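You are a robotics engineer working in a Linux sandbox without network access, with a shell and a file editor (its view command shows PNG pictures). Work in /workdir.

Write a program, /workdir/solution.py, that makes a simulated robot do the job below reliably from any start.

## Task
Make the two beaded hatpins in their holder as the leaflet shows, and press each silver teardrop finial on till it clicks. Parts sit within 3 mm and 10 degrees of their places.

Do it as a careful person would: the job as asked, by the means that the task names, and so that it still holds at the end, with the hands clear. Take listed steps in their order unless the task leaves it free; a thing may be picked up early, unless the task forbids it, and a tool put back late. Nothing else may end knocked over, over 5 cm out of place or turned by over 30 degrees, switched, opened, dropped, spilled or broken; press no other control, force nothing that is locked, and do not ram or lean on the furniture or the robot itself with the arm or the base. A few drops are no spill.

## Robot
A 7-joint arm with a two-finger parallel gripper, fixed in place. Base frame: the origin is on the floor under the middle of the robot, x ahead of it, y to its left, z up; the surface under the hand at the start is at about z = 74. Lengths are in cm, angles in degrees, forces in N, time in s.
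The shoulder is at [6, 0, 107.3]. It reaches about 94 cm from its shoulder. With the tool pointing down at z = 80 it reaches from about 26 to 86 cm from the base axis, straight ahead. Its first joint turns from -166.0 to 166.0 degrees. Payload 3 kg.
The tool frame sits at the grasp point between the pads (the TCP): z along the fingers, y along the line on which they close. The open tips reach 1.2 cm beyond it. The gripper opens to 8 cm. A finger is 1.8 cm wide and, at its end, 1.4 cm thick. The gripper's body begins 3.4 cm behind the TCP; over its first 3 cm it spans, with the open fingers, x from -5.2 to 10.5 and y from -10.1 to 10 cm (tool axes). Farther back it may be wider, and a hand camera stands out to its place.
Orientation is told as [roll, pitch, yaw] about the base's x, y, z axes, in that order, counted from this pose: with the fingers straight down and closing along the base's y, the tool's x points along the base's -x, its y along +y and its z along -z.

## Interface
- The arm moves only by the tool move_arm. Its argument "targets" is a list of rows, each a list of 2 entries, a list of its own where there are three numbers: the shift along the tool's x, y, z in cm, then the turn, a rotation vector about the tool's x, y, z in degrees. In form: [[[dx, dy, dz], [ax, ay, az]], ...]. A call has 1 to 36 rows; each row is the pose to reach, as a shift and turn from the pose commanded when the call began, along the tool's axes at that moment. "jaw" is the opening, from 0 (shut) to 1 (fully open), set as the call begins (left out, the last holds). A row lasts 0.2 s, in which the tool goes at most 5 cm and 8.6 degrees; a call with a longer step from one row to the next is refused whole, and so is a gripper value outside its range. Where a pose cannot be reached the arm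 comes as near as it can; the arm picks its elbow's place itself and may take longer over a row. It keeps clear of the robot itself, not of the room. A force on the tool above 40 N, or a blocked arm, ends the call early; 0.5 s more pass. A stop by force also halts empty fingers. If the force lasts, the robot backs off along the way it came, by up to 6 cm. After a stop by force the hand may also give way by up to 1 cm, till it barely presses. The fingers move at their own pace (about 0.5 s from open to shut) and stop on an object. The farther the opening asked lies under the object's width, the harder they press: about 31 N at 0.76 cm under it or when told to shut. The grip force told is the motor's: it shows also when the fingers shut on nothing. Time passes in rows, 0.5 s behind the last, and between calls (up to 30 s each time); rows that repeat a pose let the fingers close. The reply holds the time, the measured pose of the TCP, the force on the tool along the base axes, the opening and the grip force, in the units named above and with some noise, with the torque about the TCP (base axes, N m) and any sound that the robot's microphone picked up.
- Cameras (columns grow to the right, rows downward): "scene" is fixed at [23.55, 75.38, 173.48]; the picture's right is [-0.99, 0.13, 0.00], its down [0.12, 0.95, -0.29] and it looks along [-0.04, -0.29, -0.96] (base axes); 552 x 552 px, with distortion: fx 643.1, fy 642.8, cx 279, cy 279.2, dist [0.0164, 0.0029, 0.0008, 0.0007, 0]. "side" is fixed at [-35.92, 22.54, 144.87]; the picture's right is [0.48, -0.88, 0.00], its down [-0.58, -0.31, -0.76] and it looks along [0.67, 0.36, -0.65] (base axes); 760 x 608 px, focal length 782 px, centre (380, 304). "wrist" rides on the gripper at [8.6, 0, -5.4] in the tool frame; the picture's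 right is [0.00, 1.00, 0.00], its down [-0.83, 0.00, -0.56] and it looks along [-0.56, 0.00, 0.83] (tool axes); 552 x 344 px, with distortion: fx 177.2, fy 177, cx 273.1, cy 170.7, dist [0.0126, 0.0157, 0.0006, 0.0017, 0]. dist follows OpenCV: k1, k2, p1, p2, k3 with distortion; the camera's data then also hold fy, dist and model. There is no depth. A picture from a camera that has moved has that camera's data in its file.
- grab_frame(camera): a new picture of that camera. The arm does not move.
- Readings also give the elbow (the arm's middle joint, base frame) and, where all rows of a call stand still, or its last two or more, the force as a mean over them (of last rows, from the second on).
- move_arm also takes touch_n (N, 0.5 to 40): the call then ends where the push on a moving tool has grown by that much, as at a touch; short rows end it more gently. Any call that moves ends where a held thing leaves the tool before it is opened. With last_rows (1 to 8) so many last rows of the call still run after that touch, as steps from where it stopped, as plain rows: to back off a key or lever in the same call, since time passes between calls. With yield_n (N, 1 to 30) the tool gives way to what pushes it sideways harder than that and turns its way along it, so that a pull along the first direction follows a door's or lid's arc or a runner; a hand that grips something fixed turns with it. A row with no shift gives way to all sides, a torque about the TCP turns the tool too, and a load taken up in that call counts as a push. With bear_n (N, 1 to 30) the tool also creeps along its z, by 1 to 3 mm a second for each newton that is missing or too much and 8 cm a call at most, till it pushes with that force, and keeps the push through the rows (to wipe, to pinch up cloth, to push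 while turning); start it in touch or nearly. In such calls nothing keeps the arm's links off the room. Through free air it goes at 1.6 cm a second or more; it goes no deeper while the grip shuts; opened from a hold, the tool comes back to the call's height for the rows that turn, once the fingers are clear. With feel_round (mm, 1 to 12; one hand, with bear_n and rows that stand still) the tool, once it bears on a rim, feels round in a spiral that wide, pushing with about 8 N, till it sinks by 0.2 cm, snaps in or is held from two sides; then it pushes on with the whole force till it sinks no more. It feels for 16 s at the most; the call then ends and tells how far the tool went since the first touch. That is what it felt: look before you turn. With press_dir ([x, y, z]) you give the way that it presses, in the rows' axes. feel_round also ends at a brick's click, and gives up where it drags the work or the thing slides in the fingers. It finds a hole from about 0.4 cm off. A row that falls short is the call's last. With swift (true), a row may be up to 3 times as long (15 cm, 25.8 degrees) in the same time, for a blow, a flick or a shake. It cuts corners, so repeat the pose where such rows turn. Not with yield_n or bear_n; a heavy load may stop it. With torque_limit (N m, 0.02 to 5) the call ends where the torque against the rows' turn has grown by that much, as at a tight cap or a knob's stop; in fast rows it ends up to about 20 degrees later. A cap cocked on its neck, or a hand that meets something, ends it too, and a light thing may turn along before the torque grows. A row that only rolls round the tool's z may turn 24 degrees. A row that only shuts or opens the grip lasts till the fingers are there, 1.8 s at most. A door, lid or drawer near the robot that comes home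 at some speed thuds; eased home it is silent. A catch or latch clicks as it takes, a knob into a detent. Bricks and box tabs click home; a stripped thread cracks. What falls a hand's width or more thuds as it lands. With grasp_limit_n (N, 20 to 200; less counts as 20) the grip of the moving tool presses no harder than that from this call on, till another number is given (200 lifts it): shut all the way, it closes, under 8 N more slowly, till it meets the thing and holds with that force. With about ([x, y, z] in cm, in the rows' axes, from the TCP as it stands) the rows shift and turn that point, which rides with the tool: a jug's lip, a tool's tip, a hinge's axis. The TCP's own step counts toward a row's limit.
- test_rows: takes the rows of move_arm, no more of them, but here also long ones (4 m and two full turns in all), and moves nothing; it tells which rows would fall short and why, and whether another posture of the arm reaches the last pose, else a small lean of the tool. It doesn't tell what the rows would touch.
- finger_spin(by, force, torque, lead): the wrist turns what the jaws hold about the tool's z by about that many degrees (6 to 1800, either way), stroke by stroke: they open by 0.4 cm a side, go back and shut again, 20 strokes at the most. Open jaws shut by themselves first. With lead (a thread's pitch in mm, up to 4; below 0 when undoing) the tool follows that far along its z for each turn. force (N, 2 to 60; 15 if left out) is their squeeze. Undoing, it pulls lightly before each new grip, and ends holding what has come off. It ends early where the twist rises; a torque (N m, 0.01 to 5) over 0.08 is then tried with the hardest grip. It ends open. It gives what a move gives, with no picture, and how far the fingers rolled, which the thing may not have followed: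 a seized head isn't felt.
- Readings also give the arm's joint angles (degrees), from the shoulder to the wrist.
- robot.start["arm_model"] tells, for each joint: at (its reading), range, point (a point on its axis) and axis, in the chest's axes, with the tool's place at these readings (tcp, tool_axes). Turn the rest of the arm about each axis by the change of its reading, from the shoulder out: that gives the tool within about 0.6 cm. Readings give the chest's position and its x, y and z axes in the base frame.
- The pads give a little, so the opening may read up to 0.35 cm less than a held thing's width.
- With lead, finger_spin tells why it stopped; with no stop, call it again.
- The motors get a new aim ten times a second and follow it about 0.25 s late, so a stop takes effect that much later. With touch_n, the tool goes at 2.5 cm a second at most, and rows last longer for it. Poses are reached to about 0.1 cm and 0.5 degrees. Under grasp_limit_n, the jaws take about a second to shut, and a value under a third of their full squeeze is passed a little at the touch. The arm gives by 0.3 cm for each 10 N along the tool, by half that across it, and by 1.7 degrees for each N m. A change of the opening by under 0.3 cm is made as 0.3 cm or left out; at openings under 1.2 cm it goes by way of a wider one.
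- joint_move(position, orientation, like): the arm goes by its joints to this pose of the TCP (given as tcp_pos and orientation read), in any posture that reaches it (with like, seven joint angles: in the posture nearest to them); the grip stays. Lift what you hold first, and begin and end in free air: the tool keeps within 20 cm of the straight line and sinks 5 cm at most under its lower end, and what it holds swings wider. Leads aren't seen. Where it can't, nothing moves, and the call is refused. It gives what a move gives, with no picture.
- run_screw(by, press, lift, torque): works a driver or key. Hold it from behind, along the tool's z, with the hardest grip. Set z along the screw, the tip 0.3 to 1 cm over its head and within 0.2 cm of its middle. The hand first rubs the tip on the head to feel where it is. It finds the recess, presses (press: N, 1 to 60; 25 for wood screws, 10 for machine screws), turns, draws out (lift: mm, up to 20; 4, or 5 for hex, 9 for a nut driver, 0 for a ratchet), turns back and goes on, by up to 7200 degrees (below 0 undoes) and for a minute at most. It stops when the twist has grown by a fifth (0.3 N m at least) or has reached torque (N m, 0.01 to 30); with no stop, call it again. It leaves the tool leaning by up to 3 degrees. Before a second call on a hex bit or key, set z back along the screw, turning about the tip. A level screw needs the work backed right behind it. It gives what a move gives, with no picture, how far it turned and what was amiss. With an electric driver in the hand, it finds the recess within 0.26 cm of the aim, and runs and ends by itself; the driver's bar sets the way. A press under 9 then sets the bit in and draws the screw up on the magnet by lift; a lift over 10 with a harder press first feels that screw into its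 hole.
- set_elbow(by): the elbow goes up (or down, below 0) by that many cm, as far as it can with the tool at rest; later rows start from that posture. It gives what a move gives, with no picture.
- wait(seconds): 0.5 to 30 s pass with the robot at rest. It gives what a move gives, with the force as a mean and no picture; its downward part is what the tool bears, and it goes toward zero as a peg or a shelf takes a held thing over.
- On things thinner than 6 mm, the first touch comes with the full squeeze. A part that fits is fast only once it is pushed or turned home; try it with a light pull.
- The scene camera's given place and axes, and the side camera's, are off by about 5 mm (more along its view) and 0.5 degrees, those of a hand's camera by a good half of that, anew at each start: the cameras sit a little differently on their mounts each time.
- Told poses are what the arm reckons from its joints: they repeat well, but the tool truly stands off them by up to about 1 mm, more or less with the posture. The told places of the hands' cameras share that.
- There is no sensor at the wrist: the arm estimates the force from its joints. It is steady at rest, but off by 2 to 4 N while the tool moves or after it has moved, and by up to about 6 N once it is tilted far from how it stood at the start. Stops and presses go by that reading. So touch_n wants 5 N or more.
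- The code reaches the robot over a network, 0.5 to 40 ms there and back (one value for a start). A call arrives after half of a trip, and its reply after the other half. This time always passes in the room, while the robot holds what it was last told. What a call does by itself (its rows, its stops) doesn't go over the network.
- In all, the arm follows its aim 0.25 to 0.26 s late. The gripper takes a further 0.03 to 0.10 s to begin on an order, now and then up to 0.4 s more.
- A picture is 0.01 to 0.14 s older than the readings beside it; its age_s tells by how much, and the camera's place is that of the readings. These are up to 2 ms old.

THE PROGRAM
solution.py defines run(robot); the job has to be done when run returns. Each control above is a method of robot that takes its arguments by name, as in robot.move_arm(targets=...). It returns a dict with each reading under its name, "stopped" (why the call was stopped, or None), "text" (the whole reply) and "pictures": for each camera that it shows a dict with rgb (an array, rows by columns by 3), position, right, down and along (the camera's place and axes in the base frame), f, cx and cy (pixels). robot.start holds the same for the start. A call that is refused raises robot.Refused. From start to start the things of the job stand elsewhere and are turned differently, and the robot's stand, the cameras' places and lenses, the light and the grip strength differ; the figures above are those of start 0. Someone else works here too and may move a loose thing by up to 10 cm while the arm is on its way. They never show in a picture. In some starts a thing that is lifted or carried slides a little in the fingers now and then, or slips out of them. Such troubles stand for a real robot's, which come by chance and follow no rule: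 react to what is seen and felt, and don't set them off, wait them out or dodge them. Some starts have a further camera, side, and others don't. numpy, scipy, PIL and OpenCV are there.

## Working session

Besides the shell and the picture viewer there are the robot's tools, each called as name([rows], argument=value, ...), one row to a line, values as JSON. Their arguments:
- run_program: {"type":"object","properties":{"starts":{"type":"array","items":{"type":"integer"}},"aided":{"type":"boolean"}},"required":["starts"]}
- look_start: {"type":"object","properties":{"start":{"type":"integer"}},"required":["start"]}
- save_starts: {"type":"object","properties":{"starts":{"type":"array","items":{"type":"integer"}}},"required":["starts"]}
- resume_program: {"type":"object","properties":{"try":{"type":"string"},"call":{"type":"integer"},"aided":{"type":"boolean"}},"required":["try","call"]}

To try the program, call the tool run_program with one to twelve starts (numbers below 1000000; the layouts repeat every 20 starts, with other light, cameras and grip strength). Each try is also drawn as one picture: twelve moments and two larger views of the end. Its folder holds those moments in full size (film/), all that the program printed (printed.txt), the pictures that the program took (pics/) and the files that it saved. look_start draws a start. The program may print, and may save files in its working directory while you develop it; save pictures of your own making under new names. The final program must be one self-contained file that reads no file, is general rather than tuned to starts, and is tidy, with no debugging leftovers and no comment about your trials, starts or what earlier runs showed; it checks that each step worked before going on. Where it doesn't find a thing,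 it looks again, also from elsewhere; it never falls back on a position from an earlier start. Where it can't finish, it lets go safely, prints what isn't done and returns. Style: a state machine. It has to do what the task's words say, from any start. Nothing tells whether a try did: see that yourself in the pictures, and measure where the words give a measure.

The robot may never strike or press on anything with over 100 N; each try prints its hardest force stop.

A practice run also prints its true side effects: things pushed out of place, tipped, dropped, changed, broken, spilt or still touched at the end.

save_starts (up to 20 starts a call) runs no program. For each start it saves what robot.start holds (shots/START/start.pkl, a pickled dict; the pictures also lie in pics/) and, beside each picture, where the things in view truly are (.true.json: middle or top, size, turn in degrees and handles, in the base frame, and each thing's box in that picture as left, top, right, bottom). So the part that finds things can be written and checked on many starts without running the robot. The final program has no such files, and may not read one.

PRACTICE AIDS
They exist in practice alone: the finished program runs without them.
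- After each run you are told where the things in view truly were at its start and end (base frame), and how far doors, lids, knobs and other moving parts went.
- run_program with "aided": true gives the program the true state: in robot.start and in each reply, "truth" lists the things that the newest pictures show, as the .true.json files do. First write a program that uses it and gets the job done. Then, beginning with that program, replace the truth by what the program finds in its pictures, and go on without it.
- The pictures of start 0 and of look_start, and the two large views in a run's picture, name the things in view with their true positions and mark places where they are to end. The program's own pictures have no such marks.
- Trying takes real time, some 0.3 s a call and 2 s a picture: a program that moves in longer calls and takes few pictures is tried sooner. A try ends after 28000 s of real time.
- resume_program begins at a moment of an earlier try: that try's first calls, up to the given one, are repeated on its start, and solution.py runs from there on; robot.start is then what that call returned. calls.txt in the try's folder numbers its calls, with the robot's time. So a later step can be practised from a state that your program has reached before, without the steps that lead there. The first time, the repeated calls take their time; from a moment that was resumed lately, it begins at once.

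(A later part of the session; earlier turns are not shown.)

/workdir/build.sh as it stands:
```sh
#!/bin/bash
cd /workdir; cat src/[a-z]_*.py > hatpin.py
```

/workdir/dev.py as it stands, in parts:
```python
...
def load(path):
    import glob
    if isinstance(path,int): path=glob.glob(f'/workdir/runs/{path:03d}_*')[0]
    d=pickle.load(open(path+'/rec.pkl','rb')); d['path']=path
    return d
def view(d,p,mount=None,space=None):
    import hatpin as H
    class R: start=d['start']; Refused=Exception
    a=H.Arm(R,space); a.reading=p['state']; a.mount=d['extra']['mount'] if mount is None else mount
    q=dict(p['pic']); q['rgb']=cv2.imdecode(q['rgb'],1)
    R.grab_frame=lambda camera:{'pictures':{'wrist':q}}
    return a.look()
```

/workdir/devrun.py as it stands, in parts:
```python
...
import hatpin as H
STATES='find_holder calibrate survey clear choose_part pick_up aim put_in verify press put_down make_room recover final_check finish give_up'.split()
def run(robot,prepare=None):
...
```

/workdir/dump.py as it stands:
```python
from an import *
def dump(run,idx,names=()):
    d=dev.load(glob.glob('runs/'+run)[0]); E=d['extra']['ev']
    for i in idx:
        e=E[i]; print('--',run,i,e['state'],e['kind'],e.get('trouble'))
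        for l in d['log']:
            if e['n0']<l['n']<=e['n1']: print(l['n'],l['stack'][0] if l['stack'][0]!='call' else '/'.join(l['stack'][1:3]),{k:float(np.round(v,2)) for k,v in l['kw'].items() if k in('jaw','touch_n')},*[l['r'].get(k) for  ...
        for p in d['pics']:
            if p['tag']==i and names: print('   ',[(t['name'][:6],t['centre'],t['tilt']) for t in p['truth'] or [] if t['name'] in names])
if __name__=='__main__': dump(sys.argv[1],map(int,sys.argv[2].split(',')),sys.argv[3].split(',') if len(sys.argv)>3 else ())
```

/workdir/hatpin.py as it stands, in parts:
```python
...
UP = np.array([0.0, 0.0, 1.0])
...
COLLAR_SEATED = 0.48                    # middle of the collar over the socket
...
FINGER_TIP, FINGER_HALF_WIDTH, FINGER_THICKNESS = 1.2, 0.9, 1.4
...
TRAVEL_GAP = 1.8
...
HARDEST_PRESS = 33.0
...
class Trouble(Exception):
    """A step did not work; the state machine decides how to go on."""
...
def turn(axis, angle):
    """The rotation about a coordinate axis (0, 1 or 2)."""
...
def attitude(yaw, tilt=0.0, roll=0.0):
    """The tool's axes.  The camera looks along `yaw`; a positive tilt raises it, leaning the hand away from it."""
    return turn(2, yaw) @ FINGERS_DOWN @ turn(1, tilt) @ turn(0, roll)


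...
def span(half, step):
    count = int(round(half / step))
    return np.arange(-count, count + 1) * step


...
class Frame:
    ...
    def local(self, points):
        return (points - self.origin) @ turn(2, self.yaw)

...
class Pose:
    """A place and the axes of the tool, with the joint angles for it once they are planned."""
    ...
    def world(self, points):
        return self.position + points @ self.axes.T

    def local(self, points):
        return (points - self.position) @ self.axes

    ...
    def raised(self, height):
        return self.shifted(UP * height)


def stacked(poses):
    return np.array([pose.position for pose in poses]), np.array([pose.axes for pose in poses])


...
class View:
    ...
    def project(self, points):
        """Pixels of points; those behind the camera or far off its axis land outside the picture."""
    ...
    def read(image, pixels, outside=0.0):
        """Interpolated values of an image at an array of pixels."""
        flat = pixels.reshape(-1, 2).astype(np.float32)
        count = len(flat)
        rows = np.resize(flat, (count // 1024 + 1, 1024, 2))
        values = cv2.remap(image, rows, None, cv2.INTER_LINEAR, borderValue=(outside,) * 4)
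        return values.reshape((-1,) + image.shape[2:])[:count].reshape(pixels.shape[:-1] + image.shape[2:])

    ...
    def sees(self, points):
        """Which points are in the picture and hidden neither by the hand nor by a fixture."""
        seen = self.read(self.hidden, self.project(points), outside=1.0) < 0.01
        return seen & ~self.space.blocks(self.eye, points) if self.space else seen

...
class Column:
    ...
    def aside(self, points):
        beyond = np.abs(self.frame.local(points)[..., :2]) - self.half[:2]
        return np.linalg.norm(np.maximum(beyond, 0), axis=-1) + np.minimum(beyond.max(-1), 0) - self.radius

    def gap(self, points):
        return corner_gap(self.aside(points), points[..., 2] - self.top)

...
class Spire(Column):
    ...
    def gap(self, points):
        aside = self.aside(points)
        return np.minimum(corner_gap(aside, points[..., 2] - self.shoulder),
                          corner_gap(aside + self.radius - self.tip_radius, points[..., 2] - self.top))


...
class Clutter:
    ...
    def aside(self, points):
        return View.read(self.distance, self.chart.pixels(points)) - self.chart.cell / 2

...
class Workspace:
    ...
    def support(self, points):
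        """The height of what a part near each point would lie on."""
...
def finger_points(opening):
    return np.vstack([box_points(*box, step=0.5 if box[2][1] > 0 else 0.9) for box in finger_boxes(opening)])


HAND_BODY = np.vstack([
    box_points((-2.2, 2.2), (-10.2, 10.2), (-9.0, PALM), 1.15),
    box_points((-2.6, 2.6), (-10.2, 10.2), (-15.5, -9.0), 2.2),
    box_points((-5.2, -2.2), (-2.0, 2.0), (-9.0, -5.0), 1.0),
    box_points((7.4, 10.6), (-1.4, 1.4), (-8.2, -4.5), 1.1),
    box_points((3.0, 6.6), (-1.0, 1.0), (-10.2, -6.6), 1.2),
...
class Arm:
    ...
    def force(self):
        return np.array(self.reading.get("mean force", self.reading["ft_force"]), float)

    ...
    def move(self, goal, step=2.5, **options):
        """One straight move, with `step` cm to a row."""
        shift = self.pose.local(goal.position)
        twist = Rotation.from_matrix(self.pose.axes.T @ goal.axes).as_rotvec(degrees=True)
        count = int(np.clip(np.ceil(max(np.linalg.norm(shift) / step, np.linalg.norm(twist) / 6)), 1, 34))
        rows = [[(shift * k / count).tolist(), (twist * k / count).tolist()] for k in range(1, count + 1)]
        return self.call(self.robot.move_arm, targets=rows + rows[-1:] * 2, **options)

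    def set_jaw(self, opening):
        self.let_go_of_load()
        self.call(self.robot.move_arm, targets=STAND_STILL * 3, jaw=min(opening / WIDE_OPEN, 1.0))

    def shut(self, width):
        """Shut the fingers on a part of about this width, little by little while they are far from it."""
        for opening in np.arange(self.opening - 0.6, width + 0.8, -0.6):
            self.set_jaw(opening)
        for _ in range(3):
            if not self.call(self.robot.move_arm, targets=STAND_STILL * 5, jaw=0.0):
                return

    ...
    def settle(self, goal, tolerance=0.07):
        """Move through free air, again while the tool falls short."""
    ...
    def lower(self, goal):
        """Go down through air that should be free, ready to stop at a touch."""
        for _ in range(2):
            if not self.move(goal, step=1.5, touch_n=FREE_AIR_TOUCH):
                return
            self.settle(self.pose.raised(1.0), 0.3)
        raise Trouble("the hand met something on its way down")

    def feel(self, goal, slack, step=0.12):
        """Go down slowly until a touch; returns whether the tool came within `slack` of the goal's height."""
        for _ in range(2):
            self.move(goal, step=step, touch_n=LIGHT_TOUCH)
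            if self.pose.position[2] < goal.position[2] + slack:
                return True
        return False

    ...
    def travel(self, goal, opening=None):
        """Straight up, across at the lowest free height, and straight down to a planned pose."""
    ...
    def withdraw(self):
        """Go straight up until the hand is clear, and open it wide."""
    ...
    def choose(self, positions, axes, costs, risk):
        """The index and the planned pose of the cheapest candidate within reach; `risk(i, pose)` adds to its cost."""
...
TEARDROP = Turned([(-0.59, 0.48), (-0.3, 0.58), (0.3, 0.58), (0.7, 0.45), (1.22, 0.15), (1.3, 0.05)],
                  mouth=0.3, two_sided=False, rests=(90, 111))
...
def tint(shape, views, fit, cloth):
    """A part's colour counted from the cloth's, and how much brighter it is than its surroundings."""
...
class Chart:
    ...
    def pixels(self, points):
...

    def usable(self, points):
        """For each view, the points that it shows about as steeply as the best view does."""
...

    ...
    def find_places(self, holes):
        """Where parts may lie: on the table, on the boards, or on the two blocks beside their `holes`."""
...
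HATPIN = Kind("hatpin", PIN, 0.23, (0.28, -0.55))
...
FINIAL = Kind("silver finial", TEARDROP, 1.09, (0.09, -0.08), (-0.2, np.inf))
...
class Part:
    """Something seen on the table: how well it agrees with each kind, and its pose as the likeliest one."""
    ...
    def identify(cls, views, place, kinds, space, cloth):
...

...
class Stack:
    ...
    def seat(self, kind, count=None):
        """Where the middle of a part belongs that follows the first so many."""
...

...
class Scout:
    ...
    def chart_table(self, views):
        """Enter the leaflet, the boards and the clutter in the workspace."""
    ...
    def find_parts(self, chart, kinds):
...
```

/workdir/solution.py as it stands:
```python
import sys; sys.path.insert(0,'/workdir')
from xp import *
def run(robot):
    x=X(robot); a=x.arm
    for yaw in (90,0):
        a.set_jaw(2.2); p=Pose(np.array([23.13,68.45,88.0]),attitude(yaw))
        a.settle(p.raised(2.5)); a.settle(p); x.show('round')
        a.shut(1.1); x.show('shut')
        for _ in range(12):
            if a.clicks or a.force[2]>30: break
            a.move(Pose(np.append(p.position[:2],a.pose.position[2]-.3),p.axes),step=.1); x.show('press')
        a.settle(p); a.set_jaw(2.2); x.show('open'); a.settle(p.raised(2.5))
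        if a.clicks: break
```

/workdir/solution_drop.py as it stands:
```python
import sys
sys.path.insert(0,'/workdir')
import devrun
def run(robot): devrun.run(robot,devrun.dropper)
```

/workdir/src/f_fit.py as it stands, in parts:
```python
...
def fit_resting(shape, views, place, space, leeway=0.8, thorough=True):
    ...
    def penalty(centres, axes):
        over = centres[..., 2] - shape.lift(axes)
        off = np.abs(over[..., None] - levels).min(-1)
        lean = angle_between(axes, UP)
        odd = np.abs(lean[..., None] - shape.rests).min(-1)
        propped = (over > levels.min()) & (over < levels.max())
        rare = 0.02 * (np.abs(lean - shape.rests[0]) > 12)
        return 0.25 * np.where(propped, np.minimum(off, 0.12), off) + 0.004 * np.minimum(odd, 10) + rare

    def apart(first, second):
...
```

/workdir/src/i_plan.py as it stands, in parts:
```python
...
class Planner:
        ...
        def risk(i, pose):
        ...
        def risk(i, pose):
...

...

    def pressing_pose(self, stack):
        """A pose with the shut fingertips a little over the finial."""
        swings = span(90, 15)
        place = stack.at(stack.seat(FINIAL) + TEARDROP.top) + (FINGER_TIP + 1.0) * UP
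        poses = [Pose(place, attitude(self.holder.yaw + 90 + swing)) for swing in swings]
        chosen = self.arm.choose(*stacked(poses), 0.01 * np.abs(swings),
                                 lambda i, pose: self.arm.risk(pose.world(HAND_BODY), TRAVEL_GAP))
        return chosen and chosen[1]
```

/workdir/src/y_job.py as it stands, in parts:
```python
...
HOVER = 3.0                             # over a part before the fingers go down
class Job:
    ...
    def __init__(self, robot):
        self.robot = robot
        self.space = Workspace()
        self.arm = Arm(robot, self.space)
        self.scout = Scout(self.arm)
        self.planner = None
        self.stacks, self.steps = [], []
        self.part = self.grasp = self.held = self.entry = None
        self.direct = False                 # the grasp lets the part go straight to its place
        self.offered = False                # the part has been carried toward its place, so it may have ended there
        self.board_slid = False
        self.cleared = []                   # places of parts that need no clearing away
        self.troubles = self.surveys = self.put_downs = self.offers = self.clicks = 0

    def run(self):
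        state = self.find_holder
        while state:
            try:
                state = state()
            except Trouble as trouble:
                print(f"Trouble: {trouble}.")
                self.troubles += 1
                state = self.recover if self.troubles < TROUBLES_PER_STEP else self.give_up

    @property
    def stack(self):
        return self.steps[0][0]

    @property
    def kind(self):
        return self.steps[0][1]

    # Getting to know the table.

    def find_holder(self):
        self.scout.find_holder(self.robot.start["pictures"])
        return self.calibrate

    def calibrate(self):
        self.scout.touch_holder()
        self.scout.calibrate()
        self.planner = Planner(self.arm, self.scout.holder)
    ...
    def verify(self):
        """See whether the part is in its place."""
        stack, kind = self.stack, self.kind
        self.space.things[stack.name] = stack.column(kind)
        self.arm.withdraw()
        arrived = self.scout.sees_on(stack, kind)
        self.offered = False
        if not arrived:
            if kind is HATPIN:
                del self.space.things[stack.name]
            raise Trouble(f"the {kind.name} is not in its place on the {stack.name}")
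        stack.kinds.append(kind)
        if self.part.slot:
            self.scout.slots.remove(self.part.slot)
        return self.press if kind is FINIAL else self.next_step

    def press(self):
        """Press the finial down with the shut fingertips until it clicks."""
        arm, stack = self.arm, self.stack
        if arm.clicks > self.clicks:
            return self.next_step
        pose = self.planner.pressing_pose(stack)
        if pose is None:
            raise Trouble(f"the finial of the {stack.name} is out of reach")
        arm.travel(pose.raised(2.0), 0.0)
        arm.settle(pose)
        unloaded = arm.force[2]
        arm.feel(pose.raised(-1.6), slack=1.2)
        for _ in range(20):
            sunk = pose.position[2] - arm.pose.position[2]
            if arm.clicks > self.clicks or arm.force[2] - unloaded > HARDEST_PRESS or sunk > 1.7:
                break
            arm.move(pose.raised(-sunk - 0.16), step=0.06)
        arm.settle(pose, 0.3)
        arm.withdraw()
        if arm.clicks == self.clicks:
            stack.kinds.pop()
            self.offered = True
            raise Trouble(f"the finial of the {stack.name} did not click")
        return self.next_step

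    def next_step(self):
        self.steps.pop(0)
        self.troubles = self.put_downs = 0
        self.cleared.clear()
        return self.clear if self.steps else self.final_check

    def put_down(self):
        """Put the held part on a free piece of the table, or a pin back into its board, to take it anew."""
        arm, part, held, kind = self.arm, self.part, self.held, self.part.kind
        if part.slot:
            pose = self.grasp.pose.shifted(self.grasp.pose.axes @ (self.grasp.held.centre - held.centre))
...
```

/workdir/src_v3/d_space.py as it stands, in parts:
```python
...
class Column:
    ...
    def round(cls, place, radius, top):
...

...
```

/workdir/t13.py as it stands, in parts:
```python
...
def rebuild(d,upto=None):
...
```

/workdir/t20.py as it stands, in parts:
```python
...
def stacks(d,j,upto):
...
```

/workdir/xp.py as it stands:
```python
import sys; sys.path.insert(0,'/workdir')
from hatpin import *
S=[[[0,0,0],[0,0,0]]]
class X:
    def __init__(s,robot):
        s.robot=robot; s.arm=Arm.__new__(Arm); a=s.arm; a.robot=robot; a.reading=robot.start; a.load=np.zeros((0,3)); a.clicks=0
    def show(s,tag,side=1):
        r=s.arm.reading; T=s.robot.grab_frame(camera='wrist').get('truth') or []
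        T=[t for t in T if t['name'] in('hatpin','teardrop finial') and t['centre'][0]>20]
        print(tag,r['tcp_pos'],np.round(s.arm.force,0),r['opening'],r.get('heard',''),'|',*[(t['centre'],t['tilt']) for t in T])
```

```bash
cd /workdir; python3 - <<'E'
def sub(f,a,b):
    s=open('src/'+f).read(); assert s.count(a)==1,(f,a,s.count(a)); open('src/'+f,'w').write(s.replace(a,b))
s=open('src/i_plan.py').read(); i=s.index('    def pressing_pose'); 
open('src/i_plan.py','w').write(s[:i]+'''    def pose_over(self, stack, height, yaws):
        """A pose with the fingers straight down, so high over the finial's middle; early `yaws` are preferred."""
        place = stack.socket + (COLLAR_SEATED + stack.seat(FINIAL) + height) * UP
        poses = [Pose(place, attitude(self.holder.yaw + 90 + yaw)) for yaw in yaws]
        chosen = self.arm.choose(*stacked(poses), 0.1 * np.arange(len(yaws)),
                                 lambda i, pose: self.arm.risk(pose.world(HAND_BODY), TRAVEL_GAP, [stack.name]))
        if chosen is None:
            raise Trouble(f"the finial of the {stack.name} is out of reach")
        return chosen[1]
''')
s=open('src/y_job.py').read(); i=s.index('    def press(self):'); k=s.index('    def next_step')
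open('src/y_job.py','w').write(s[:i]+'''    def press(self):
        """Press the finial down with the shut fingertips until it clicks."""
        arm = self.arm
        if self.clicked:
            return self.next_step
        pose = self.planner.pose_over(self.stack, TEARDROP.top + FINGER_TIP + 1.0, sorted(span(90, 15), key=abs))
        arm.travel(pose.raised(2.0), 0.0)
        arm.settle(pose)
        unloaded = arm.force[2]
        arm.feel(pose.raised(-1.6), slack=1.2)
        for _ in range(20):
            sunk = pose.position[2] - arm.pose.position[2]
            if self.clicked or arm.force[2] - unloaded > HARDEST_PRESS or sunk > 1.7:
                break
            arm.move(pose.raised(-sunk - 0.16), step=0.06)
        arm.settle(pose, 0.3)
        arm.withdraw()
        return self.next_step if self.clicked else self.straighten

    def straighten(self):
        """A finial that has gone on askew does not click: squeeze it upright, from two directions in turn."""
        arm, opening = self.arm, FINIAL.width + 1.6
        for yaws in (0, 15, -15), (90, -90, 75, -75):
            pose = self.planner.pose_over(self.stack, 0.85, yaws)
            arm.travel(pose.raised(HOVER), opening)
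            arm.settle(pose.raised(HOVER))
            arm.lower(pose)
            arm.shut(FINIAL.width)
            arm.set_jaw(opening)
            arm.withdraw()
            if self.clicked:
                return self.next_step
        raise Trouble(f"the finial of the {self.stack.name} did not click")

'''+s[k:])
sub('y_job.py','''        self.offered = False
        if not arrived:
            if kind is HATPIN:
                del self.space.things[stack.name]
            raise Trouble(f"the {kind.name} is not in its place on the {stack.name}")
        stack.kinds.append(kind)
        if self.part.slot:
            self.scout.slots.remove(self.part.slot)
        return self.press if kind is FINIAL else self.next_step
''','''        if not arrived:
            self.offered = False
            if kind is HATPIN:
                del self.space.things[stack.name]
            raise Trouble(f"the {kind.name} is not in its place on the {stack.name}")
        if self.part.slot:
            self.scout.slots.remove(self.part.slot)
        return self.press if kind is FINIAL else self.next_step
''')
sub('y_job.py','''        self.steps.pop(0)
        self.troubles = self.put_downs = 0
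''','''        stack, kind = self.steps.pop(0)
        stack.kinds.append(kind)
        self.offered = False
        self.troubles = self.put_downs = 0
''')
sub('y_job.py','''    # Getting to know the table.
''','''    @property
    def clicked(self):
        return self.arm.clicks > self.clicks

    # Getting to know the table.
''')
E
./build.sh; sed -i 's/verify press put_down/verify press straighten put_down/' devrun.py
cat > t23.py <<'E'
from t20 import *
# how the surveys rated the true finials and black beads that lay loose
for path in sum((sorted(glob.glob('runs/'+a)) for a in sys.argv[1:]),[]):
    d=dev.load(path); E=d['extra']['ev']; out=[]
    for i,e in enumerate(E):
        if e['state']!='survey' or 'trouble' in e: continue
        T={tuple(t['centre']) for p in d['pics'] if p['tag']==i for t in p['truth'] or [] if t['name']=='teardrop finial' and t['centre'][2]<80}
        for c in T:
            near=[(n[:3],round(float(r),2)) for n,r,x in e['parts'] if np.linalg.norm(x-c)<1.2]
            out.append(f"{i}:{'B' if c[2]>75 else 'T'}{near[0] if near else '--'}")
        out.append('f'+str(sorted([round(float(r),2) for n,r,x in e['parts'] if n[0]=='s' and n[1]=='i' and all(np.linalg.norm(x-c)>1.2 for c in T)])[-2:]))
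    print(path[5:],' '.join(out).replace("'",''))
E
python3 t23.py '014_*' '017_*' | cut -c1-260
```

```text
014_start0 2:B-- 2:T(sil, 0.23) f[] 21:B-- 21:T(sil, 0.33) f[] 84:B(sil, 0.17) f[0.15, 0.15]
014_start10 2:T(sil, 0.21) 2:T(sil, 0.12) f[0.08, 0.09] 21:T(sil, 0.19) 21:T(sil, 0.34) f[0.1] 61:T(sil, 0.15) 61:T(sil, 0.26) f[0.09, 0.1]
014_start11 6:T(sil, 0.11) 6:T(sil, 0.29) f[0.07, 0.12]
014_start14 2:T(sil, 0.21) 2:T(sil, 0.21) f[0.15]
014_start15 2:T(sil, 0.26) 2:T(sil, 0.14) f[0.15, 0.15]
014_start16 2:T(sil, 0.18) 2:T(sil, 0.22) f[0.15] 22:T(gla, 0.26) 22:T-- f[] 30:T(gla, 0.2) 30:T-- f[0.06, 0.06] 34:T(sil, 0.2) 34:T(sil, 0.18) f[] 38:T(sil, 0.2) 38:T(sil, 0.21) f[] 42:T(sil, 0.21) 42:T(sil, 0.3) f[] 46:T(gla, 0.31) 46:T-- f[0.2] 50:T(gla, 0.
014_start17 2:T(sil, 0.17) 2:T(sil, 0.25) f[]
014_start18 2:T(sil, 0.2) 2:T(sil, 0.14) f[0.08]
014_start19 2:T(sil, 0.17) 2:T(sil, 0.15) f[0.14]
014_start4 2:T(sil, 0.16) 2:B(sil, 0.15) f[0.13, 0.17] 35:T(sil, 0.28) 35:B(sil, 0.5) f[0.08] 77:T(sil, 0.13) 77:T(bla, 0.2) f[0.09]
014_start7 2:T(sil, 0.27) 2:T(sil, 0.28) f[0.12] 69:T(sil, 0.18) 69:T(sil, 0.22) f[0.08, 0.15] 84:T(sil, 0.34) f[0.09, 0.11] 88:T(sil, 0.34) f[0.2, 0.33] 92:T(sil, 0.52) f[0.13, 0.13] 96:T(sil, 0.27) f[0.09, 0.13] 100:T(sil, 0.23) f[0.11, 0.12] 104:T(sil, 0.35
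014_start9 2:T(sil, 0.34) 2:T(sil, 0.43) f[0.12]
017_start41 2:T(sil, 0.17) 2:B-- f[0.1, 0.14] 72:T(sil, 0.31) 72:B-- f[0.11, 0.12] 87:B-- f[0.14, 0.14] 91:B(sil, 0.19) f[0.07, 0.08]
017_start42 2:T(sil, 0.15) 2:T(sil, 0.21) f[0.14, 0.18]
017_start43 2:T(sil, 0.32) 2:T(sil, 0.24) f[0.08]
017_start45 2:T(sil, 0.56) 2:B(sil, 0.12) f[0.13]
017_start46 2:T(sil, 0.17) 2:T(gla, 0.27) f[0.1, 0.11]
017_start47 2:T(sil, 0.27) 2:T(sil, 0.23) f[0.08] 80:T(sil, 0.22) f[]
017_start48 2:T(sil, 0.2) 2:T(sil, 0.2) f[0.08, 0.11] 14:T(sil, 0.23) 14:T(sil, 0.25) f[0.08]
017_start52 2:T(sil, 0.12) 2:T(gla, 0.22) f[0.09] 27:T(sil, 0.14) 27:T(sil, 0.22) f[0.07, 0.08]
017_start53 2:T(sil, 0.55) 2:T(sil, 0.19) f[]
017_start56 2:T(sil, 0.2) 2:T(sil, 0.21) f[0.08] 66:T-- 66:T(gla, 0.24) f[0.23] 83:T(sil, 0.36) f[0.07]
```

```bash
cd /workdir; cat > t24.py <<'E'
from t20 import *
rows=[]
for run,i,c in (('017_start41',2,None),('017_start41',72,None),('017_start41',87,None),('014_start0',2,None),('014_start0',21,None),('017_start56',66,None)):
    d=dev.load('runs/'+run); E=d['extra']['ev']; j=rebuild(d); stacks(d,j,i)
    T={tuple(t['centre']) for p in d['pics'] if p['tag']==i for t in p['truth'] or [] if t['name']=='teardrop finial' and t['centre'][2]<80}
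    c=np.array([c for c in T if not any(np.linalg.norm(x-c)<1.2 for n,r,x in E[i]['parts'])][0])
    V=[dev.view(d,p,space=j.space) for p in d['pics'] if p['tag']==i]; ch=j.scout.chart_table(V); j.space.floor=j.space.table
    P=ch.find_places(j.scout.sockets); k=np.argmin([np.linalg.norm(p-c) for p in P])
    U=[v for v,u in zip(V,ch.usable(c[None])) if u[0]]
    q=Part.identify(U,c,SMALL_KINDS,j.space,j.scout.cloth)
    print(run,i,c,'blob',k,len(P),round(np.linalg.norm(P[k]-c),2),'views',len(U),q.kind.name,round(q.rating,2),round(q.ratings[FINIAL],2),round(q.fit.score,2),tint(TEARDROP,U,q.fit,j.scout.cloth))
    row=[]
    for v in U[:4]:
        x,y=np.round(v.project(c)).astype(int); im=np.pad(v.picture['rgb'],((20,20),(20,20),(0,0)))[y:y+40,x:x+40]; row.append(cv2.resize(im,(160,160),interpolation=cv2.INTER_CUBIC))
    rows.append(np.hstack(row+[np.zeros((160,160,3),np.uint8)]*(4-len(row))))
cv2.imwrite('v/a.png',np.hstack([np.vstack(rows[:3]),np.vstack(rows[3:])])[...,::-1])
E
python3 t24.py
```

```text
017_start41 2 [52.6 48.  75.4] blob 7 28 0.17 views 1 silver finial 0.51 0.51 0.51 (array([ 0.06, -0.08, -0.24], dtype=float32), np.float32(0.6648507))
017_start41 72 [52.5 47.8 75.4] blob 2 28 0.42 views 2 glass pearl 0.22 0.21 0.22 (array([ 0.13, -0.01, -0.19], dtype=float32), np.float32(0.19694638))
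017_start41 87 [52.5 47.8 75.4] blob 1 27 0.37 views 1 silver finial 0.17 0.17 0.17 (array([ 0.1 , -0.05, -0.2 ], dtype=float32), np.float32(-0.026639462))
014_start0 2 [52.4 47.3 75.4] blob 9 20 0.41 views 1 silver finial 0.42 0.42 0.42 (array([ 0.02, -0.11, -0.23], dtype=float32), np.float32(0.5302334))
014_start0 21 [52.4 47.4 75.4] blob 10 21 1.02 views 1 black barrel bead 0.19 0.16 0.23 (array([ 0.08, -0.06, -0.2 ], dtype=float32), np.float32(-0.22108555))
017_start56 66 [37.9 52.  74.6] blob 7 16 17.43 views 0 gold fluted bead nan nan nan (array([0., 0., 0.]), 0.0)
numpy/_core/fromnumeric.py:3860: RuntimeWarning: Mean of empty slice.
  return _methods._mean(a, axis=axis, dtype=dtype,
numpy/_core/_methods.py:144: RuntimeWarning: invalid value encountered in scalar divide
  ret = ret.dtype.type(ret / rcount)
```

```bash
cd /workdir; cat > t25.py <<'E'
from t20 import *
ims=[]
for run,i in (('017_start41',2),('017_start56',66)):
    d=dev.load('runs/'+run); E=d['extra']['ev']; j=rebuild(d); stacks(d,j,i)
    V=[dev.view(d,p,space=j.space) for p in d['pics'] if p['tag']==i]; ch=j.scout.chart_table(V); H=j.scout.holder
    print([H.local(v.eye).round() for v in V])
    n=ch.usable(ch.points).sum(0); im=np.clip(ch.warm[...,None]*[120,120,120]+np.minimum(n,3)[...,None]*[0,40,0]+(n==0)[...,None]*[150,0,0],0,255).astype(np.uint8).copy()
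    for t in {tuple(t['centre']) for p in d['pics'] if p['tag']==i for t in p['truth'] or [] if t['name'] in TN.values()}: cv2.circle(im,ch.pixels(np.array(t)).round().astype(int).tolist(),3,(255,255,0),1)
    ims.append(cv2.resize(im[::-1],None,fx=2,fy=2))
    if i==2:
        c=np.array([52.6,48.,75.4]); print(H.local(c),[(H.local(v.eye).round(),v.project(c).round(),v.sees(c[None])) for v in V])
        j.space.floor=j.space.table; P=ch.find_places(j.scout.sockets); k=np.argmin([np.linalg.norm(p-c) for p in P]); print(P[k],ch.usable(P[k][None]).T)
        j.scout.find_parts(ch,SMALL_KINDS); print([(p.kind.name,round(float(p.rating),2),p.fit.centre) for p in j.scout.parts if np.linalg.norm(p.fit.centre-c)<3])
        q=Part.identify([v for v,u in zip(V,ch.usable(P[k][None])) if u[0]],P[k],SMALL_KINDS,j.space,j.scout.cloth); print({k.name:round(float(r),2) for k,r in q.ratings.items()},q.fit,j.space.gap(q.fit.centre,['pegs']))
cv2.imwrite('v/a.png',np.vstack(ims)[...,::-1])
E
python3 t25.py
```

```text
[array([  0., -13.,  25.]), array([-22., -13.,  25.]), array([-22.,   3.,  25.]), array([ 0.,  3., 25.]), array([22., -2., 24.]), array([ 22., -13.,  25.])]
[23.1  -5.49  1.39] [(array([  0., -13.,  25.]), array([104., 182.]), array([ True])), (array([-22., -13.,  25.]), array([-124.,  185.]), array([False])), (array([-22.,   3.,  25.]), array([-306.,  -10.]), array([False])), (array([ 0.,  3., 25.]), array([62., 41.]), array([ True])), (array([22., -2., 24.]), array([262., -31.]), array([False])), (array([ 22., -13.,  25.]), array([266., 181.]), array([ True]))]
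[52.7  48.09 75.51] [[False False False False False  True]]
[]
{'gold fluted bead': 0.14, 'red faceted bead': -0.23, 'purple faceted bead': -0.26, 'spare green bead': -0.12, 'glass pearl': 0.32, 'teal barrel bead': -0.08, 'black barrel bead': -0.14, 'silver finial': 0.51} Fit(centre=array([53.03, 48.3 , 74.59]), axis=array([-0.99, -0.13,  0.  ]), score=0.51014244556427, lead=0.18725398182868958) -0.21999999999999886
[array([ 8., -8., 24.]), array([-14.,  -9.,  24.]), array([-14.,   3.,  24.]), array([ 6., -0., 24.]), array([18., -3., 24.]), array([ 30., -13.,  24.])]
```

```bash
cd /workdir; python3 - <<'E'
def sub(f,a,b):
    s=open('src/'+f).read(); assert s.count(a)==1,(f,a,s.count(a)); open('src/'+f,'w').write(s.replace(a,b))
sub('f_fit.py','''        return 0.25 * np.where(propped, np.minimum(off, 0.12), off) + 0.004 * np.minimum(odd, 10) + rare
''','''        buried = 0.2 * (space.support(centres) > centres[..., 2]) if len(levels) > 1 else 0.0
        return 0.25 * np.where(propped, np.minimum(off, 0.12), off) + 0.004 * np.minimum(odd, 10) + rare + buried
''')
E
./build.sh; python3 t25.py | tail -3 | cut -c1-330; python3 dump.py 017_start41 70 "teardrop finial","pin board" | cut -c1-220; python3 - <<'E'
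import sys; sys.path.insert(0,'/workdir')
from t13 import *
d=dev.load('runs/017_start41'); j=rebuild(d,69); g=d['extra']['ev'][69]['grasp']; print(j.scout.pin_board, g['opening'],g['pose']['position'])
B=j.space.things['pin board']; print(B.aside(j.part.fit.centre), j.space.things['holder base'].aside(j.part.fit.centre), j.part.fit)
p=Pose(g['pose']['position'],g['pose']['axes']); pts=p.world(finger_points(round(g['opening'],1)))
for n,t in j.space.things.items(): 
    if t.gap(pts).min()<1: print(n if isinstance(n,str) else n.kind.name,t.gap(pts).min(),t.gap(pts+.5*UP).min())
E
```

```text
[('silver finial', 0.45, array([53.  , 48.06, 75.39]))]
{'gold fluted bead': 0.13, 'red faceted bead': -0.23, 'purple faceted bead': -0.26, 'spare green bead': -0.12, 'glass pearl': 0.29, 'teal barrel bead': -0.11, 'black barrel bead': -0.08, 'silver finial': 0.45} Fit(centre=array([53.  , 48.06, 75.39]), axis=array([-1.,  0.,  0.]), score=0.4490252733230591, lead=0.19024592638015747
[array([ 8., -8., 24.]), array([-14.,  -9.,  24.]), array([-14.,   3.,  24.]), array([ 6., -0., 24.]), array([18., -3., 24.]), array([ 30., -13.,  24.])]
-- 017_start41 70 pick_up silver finial the fingers met something beside the silver finial
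448 set_jaw/travel {'jaw': 0.22} [39.64, 63.39, 82.36] [0.0, 0.0, 109.6] [1.2, 0.6, 1.8] 1.78  
449 swing/travel {} [40.89, 59.55, 80.11] [0.1, -5.0, 89.7] [0.2, -0.3, 0.4] 1.78  
450 move/lower {'touch_n': 9.0} [40.96, 59.52, 78.68] [0.1, -4.9, 89.9] [1.1, -0.4, 1.2] 1.78  
452 move/lower {'touch_n': 9.0} [40.86, 59.56, 76.82] [0.1, -4.9, 89.9] [1.9, 0.5, 1.8] 1.78  
453 move/feel {'touch_n': 6.0} [40.98, 59.58, 76.03] [-0.3, -5.2, 89.6] [0.8, -0.1, 2.7] 1.78  stopped in row 7: the force on the tool changed by as much a
454 move/feel {'touch_n': 6.0} [40.97, 59.58, 76.01] [-0.5, -5.3, 89.5] [0.1, -0.4, 2.7] 1.78  stopped in row 4: the force on the tool changed by as much a
455 move/land {} [40.93, 59.57, 76.09] [-0.5, -5.3, 89.5] [0.8, 0.1, 1.7] 1.78  
    [('teardr', [52.5, 47.8, 75.4], 90), ('teardr', [41.0, 59.5, 74.6], 94), ('pin bo', [50.7, 54.6, 75.8], 0)]
Frame(origin=array([50.8 , 54.55, 74.01]), yaw=np.float64(8.70078057576185)) 1.7883917545256511 [40.92 59.53 75.63]
2.4599636904915165 4.294241108526694 Fit(centre=array([40.92, 59.91, 74.59]), axis=array([ 0.13, -0.99,  0.  ]), score=0.48691028356552124, lead=0.15493309497833252)
pin board 0.09026382060196259 0.22484286751896285
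pin block 0.5432453166276376 0.5432453166276376
silver finial 0.20525993477950066 0.20525993477950066
```

```bash
cd /workdir; cp solution_drop.py solution.py
```

```text
(no output)
```

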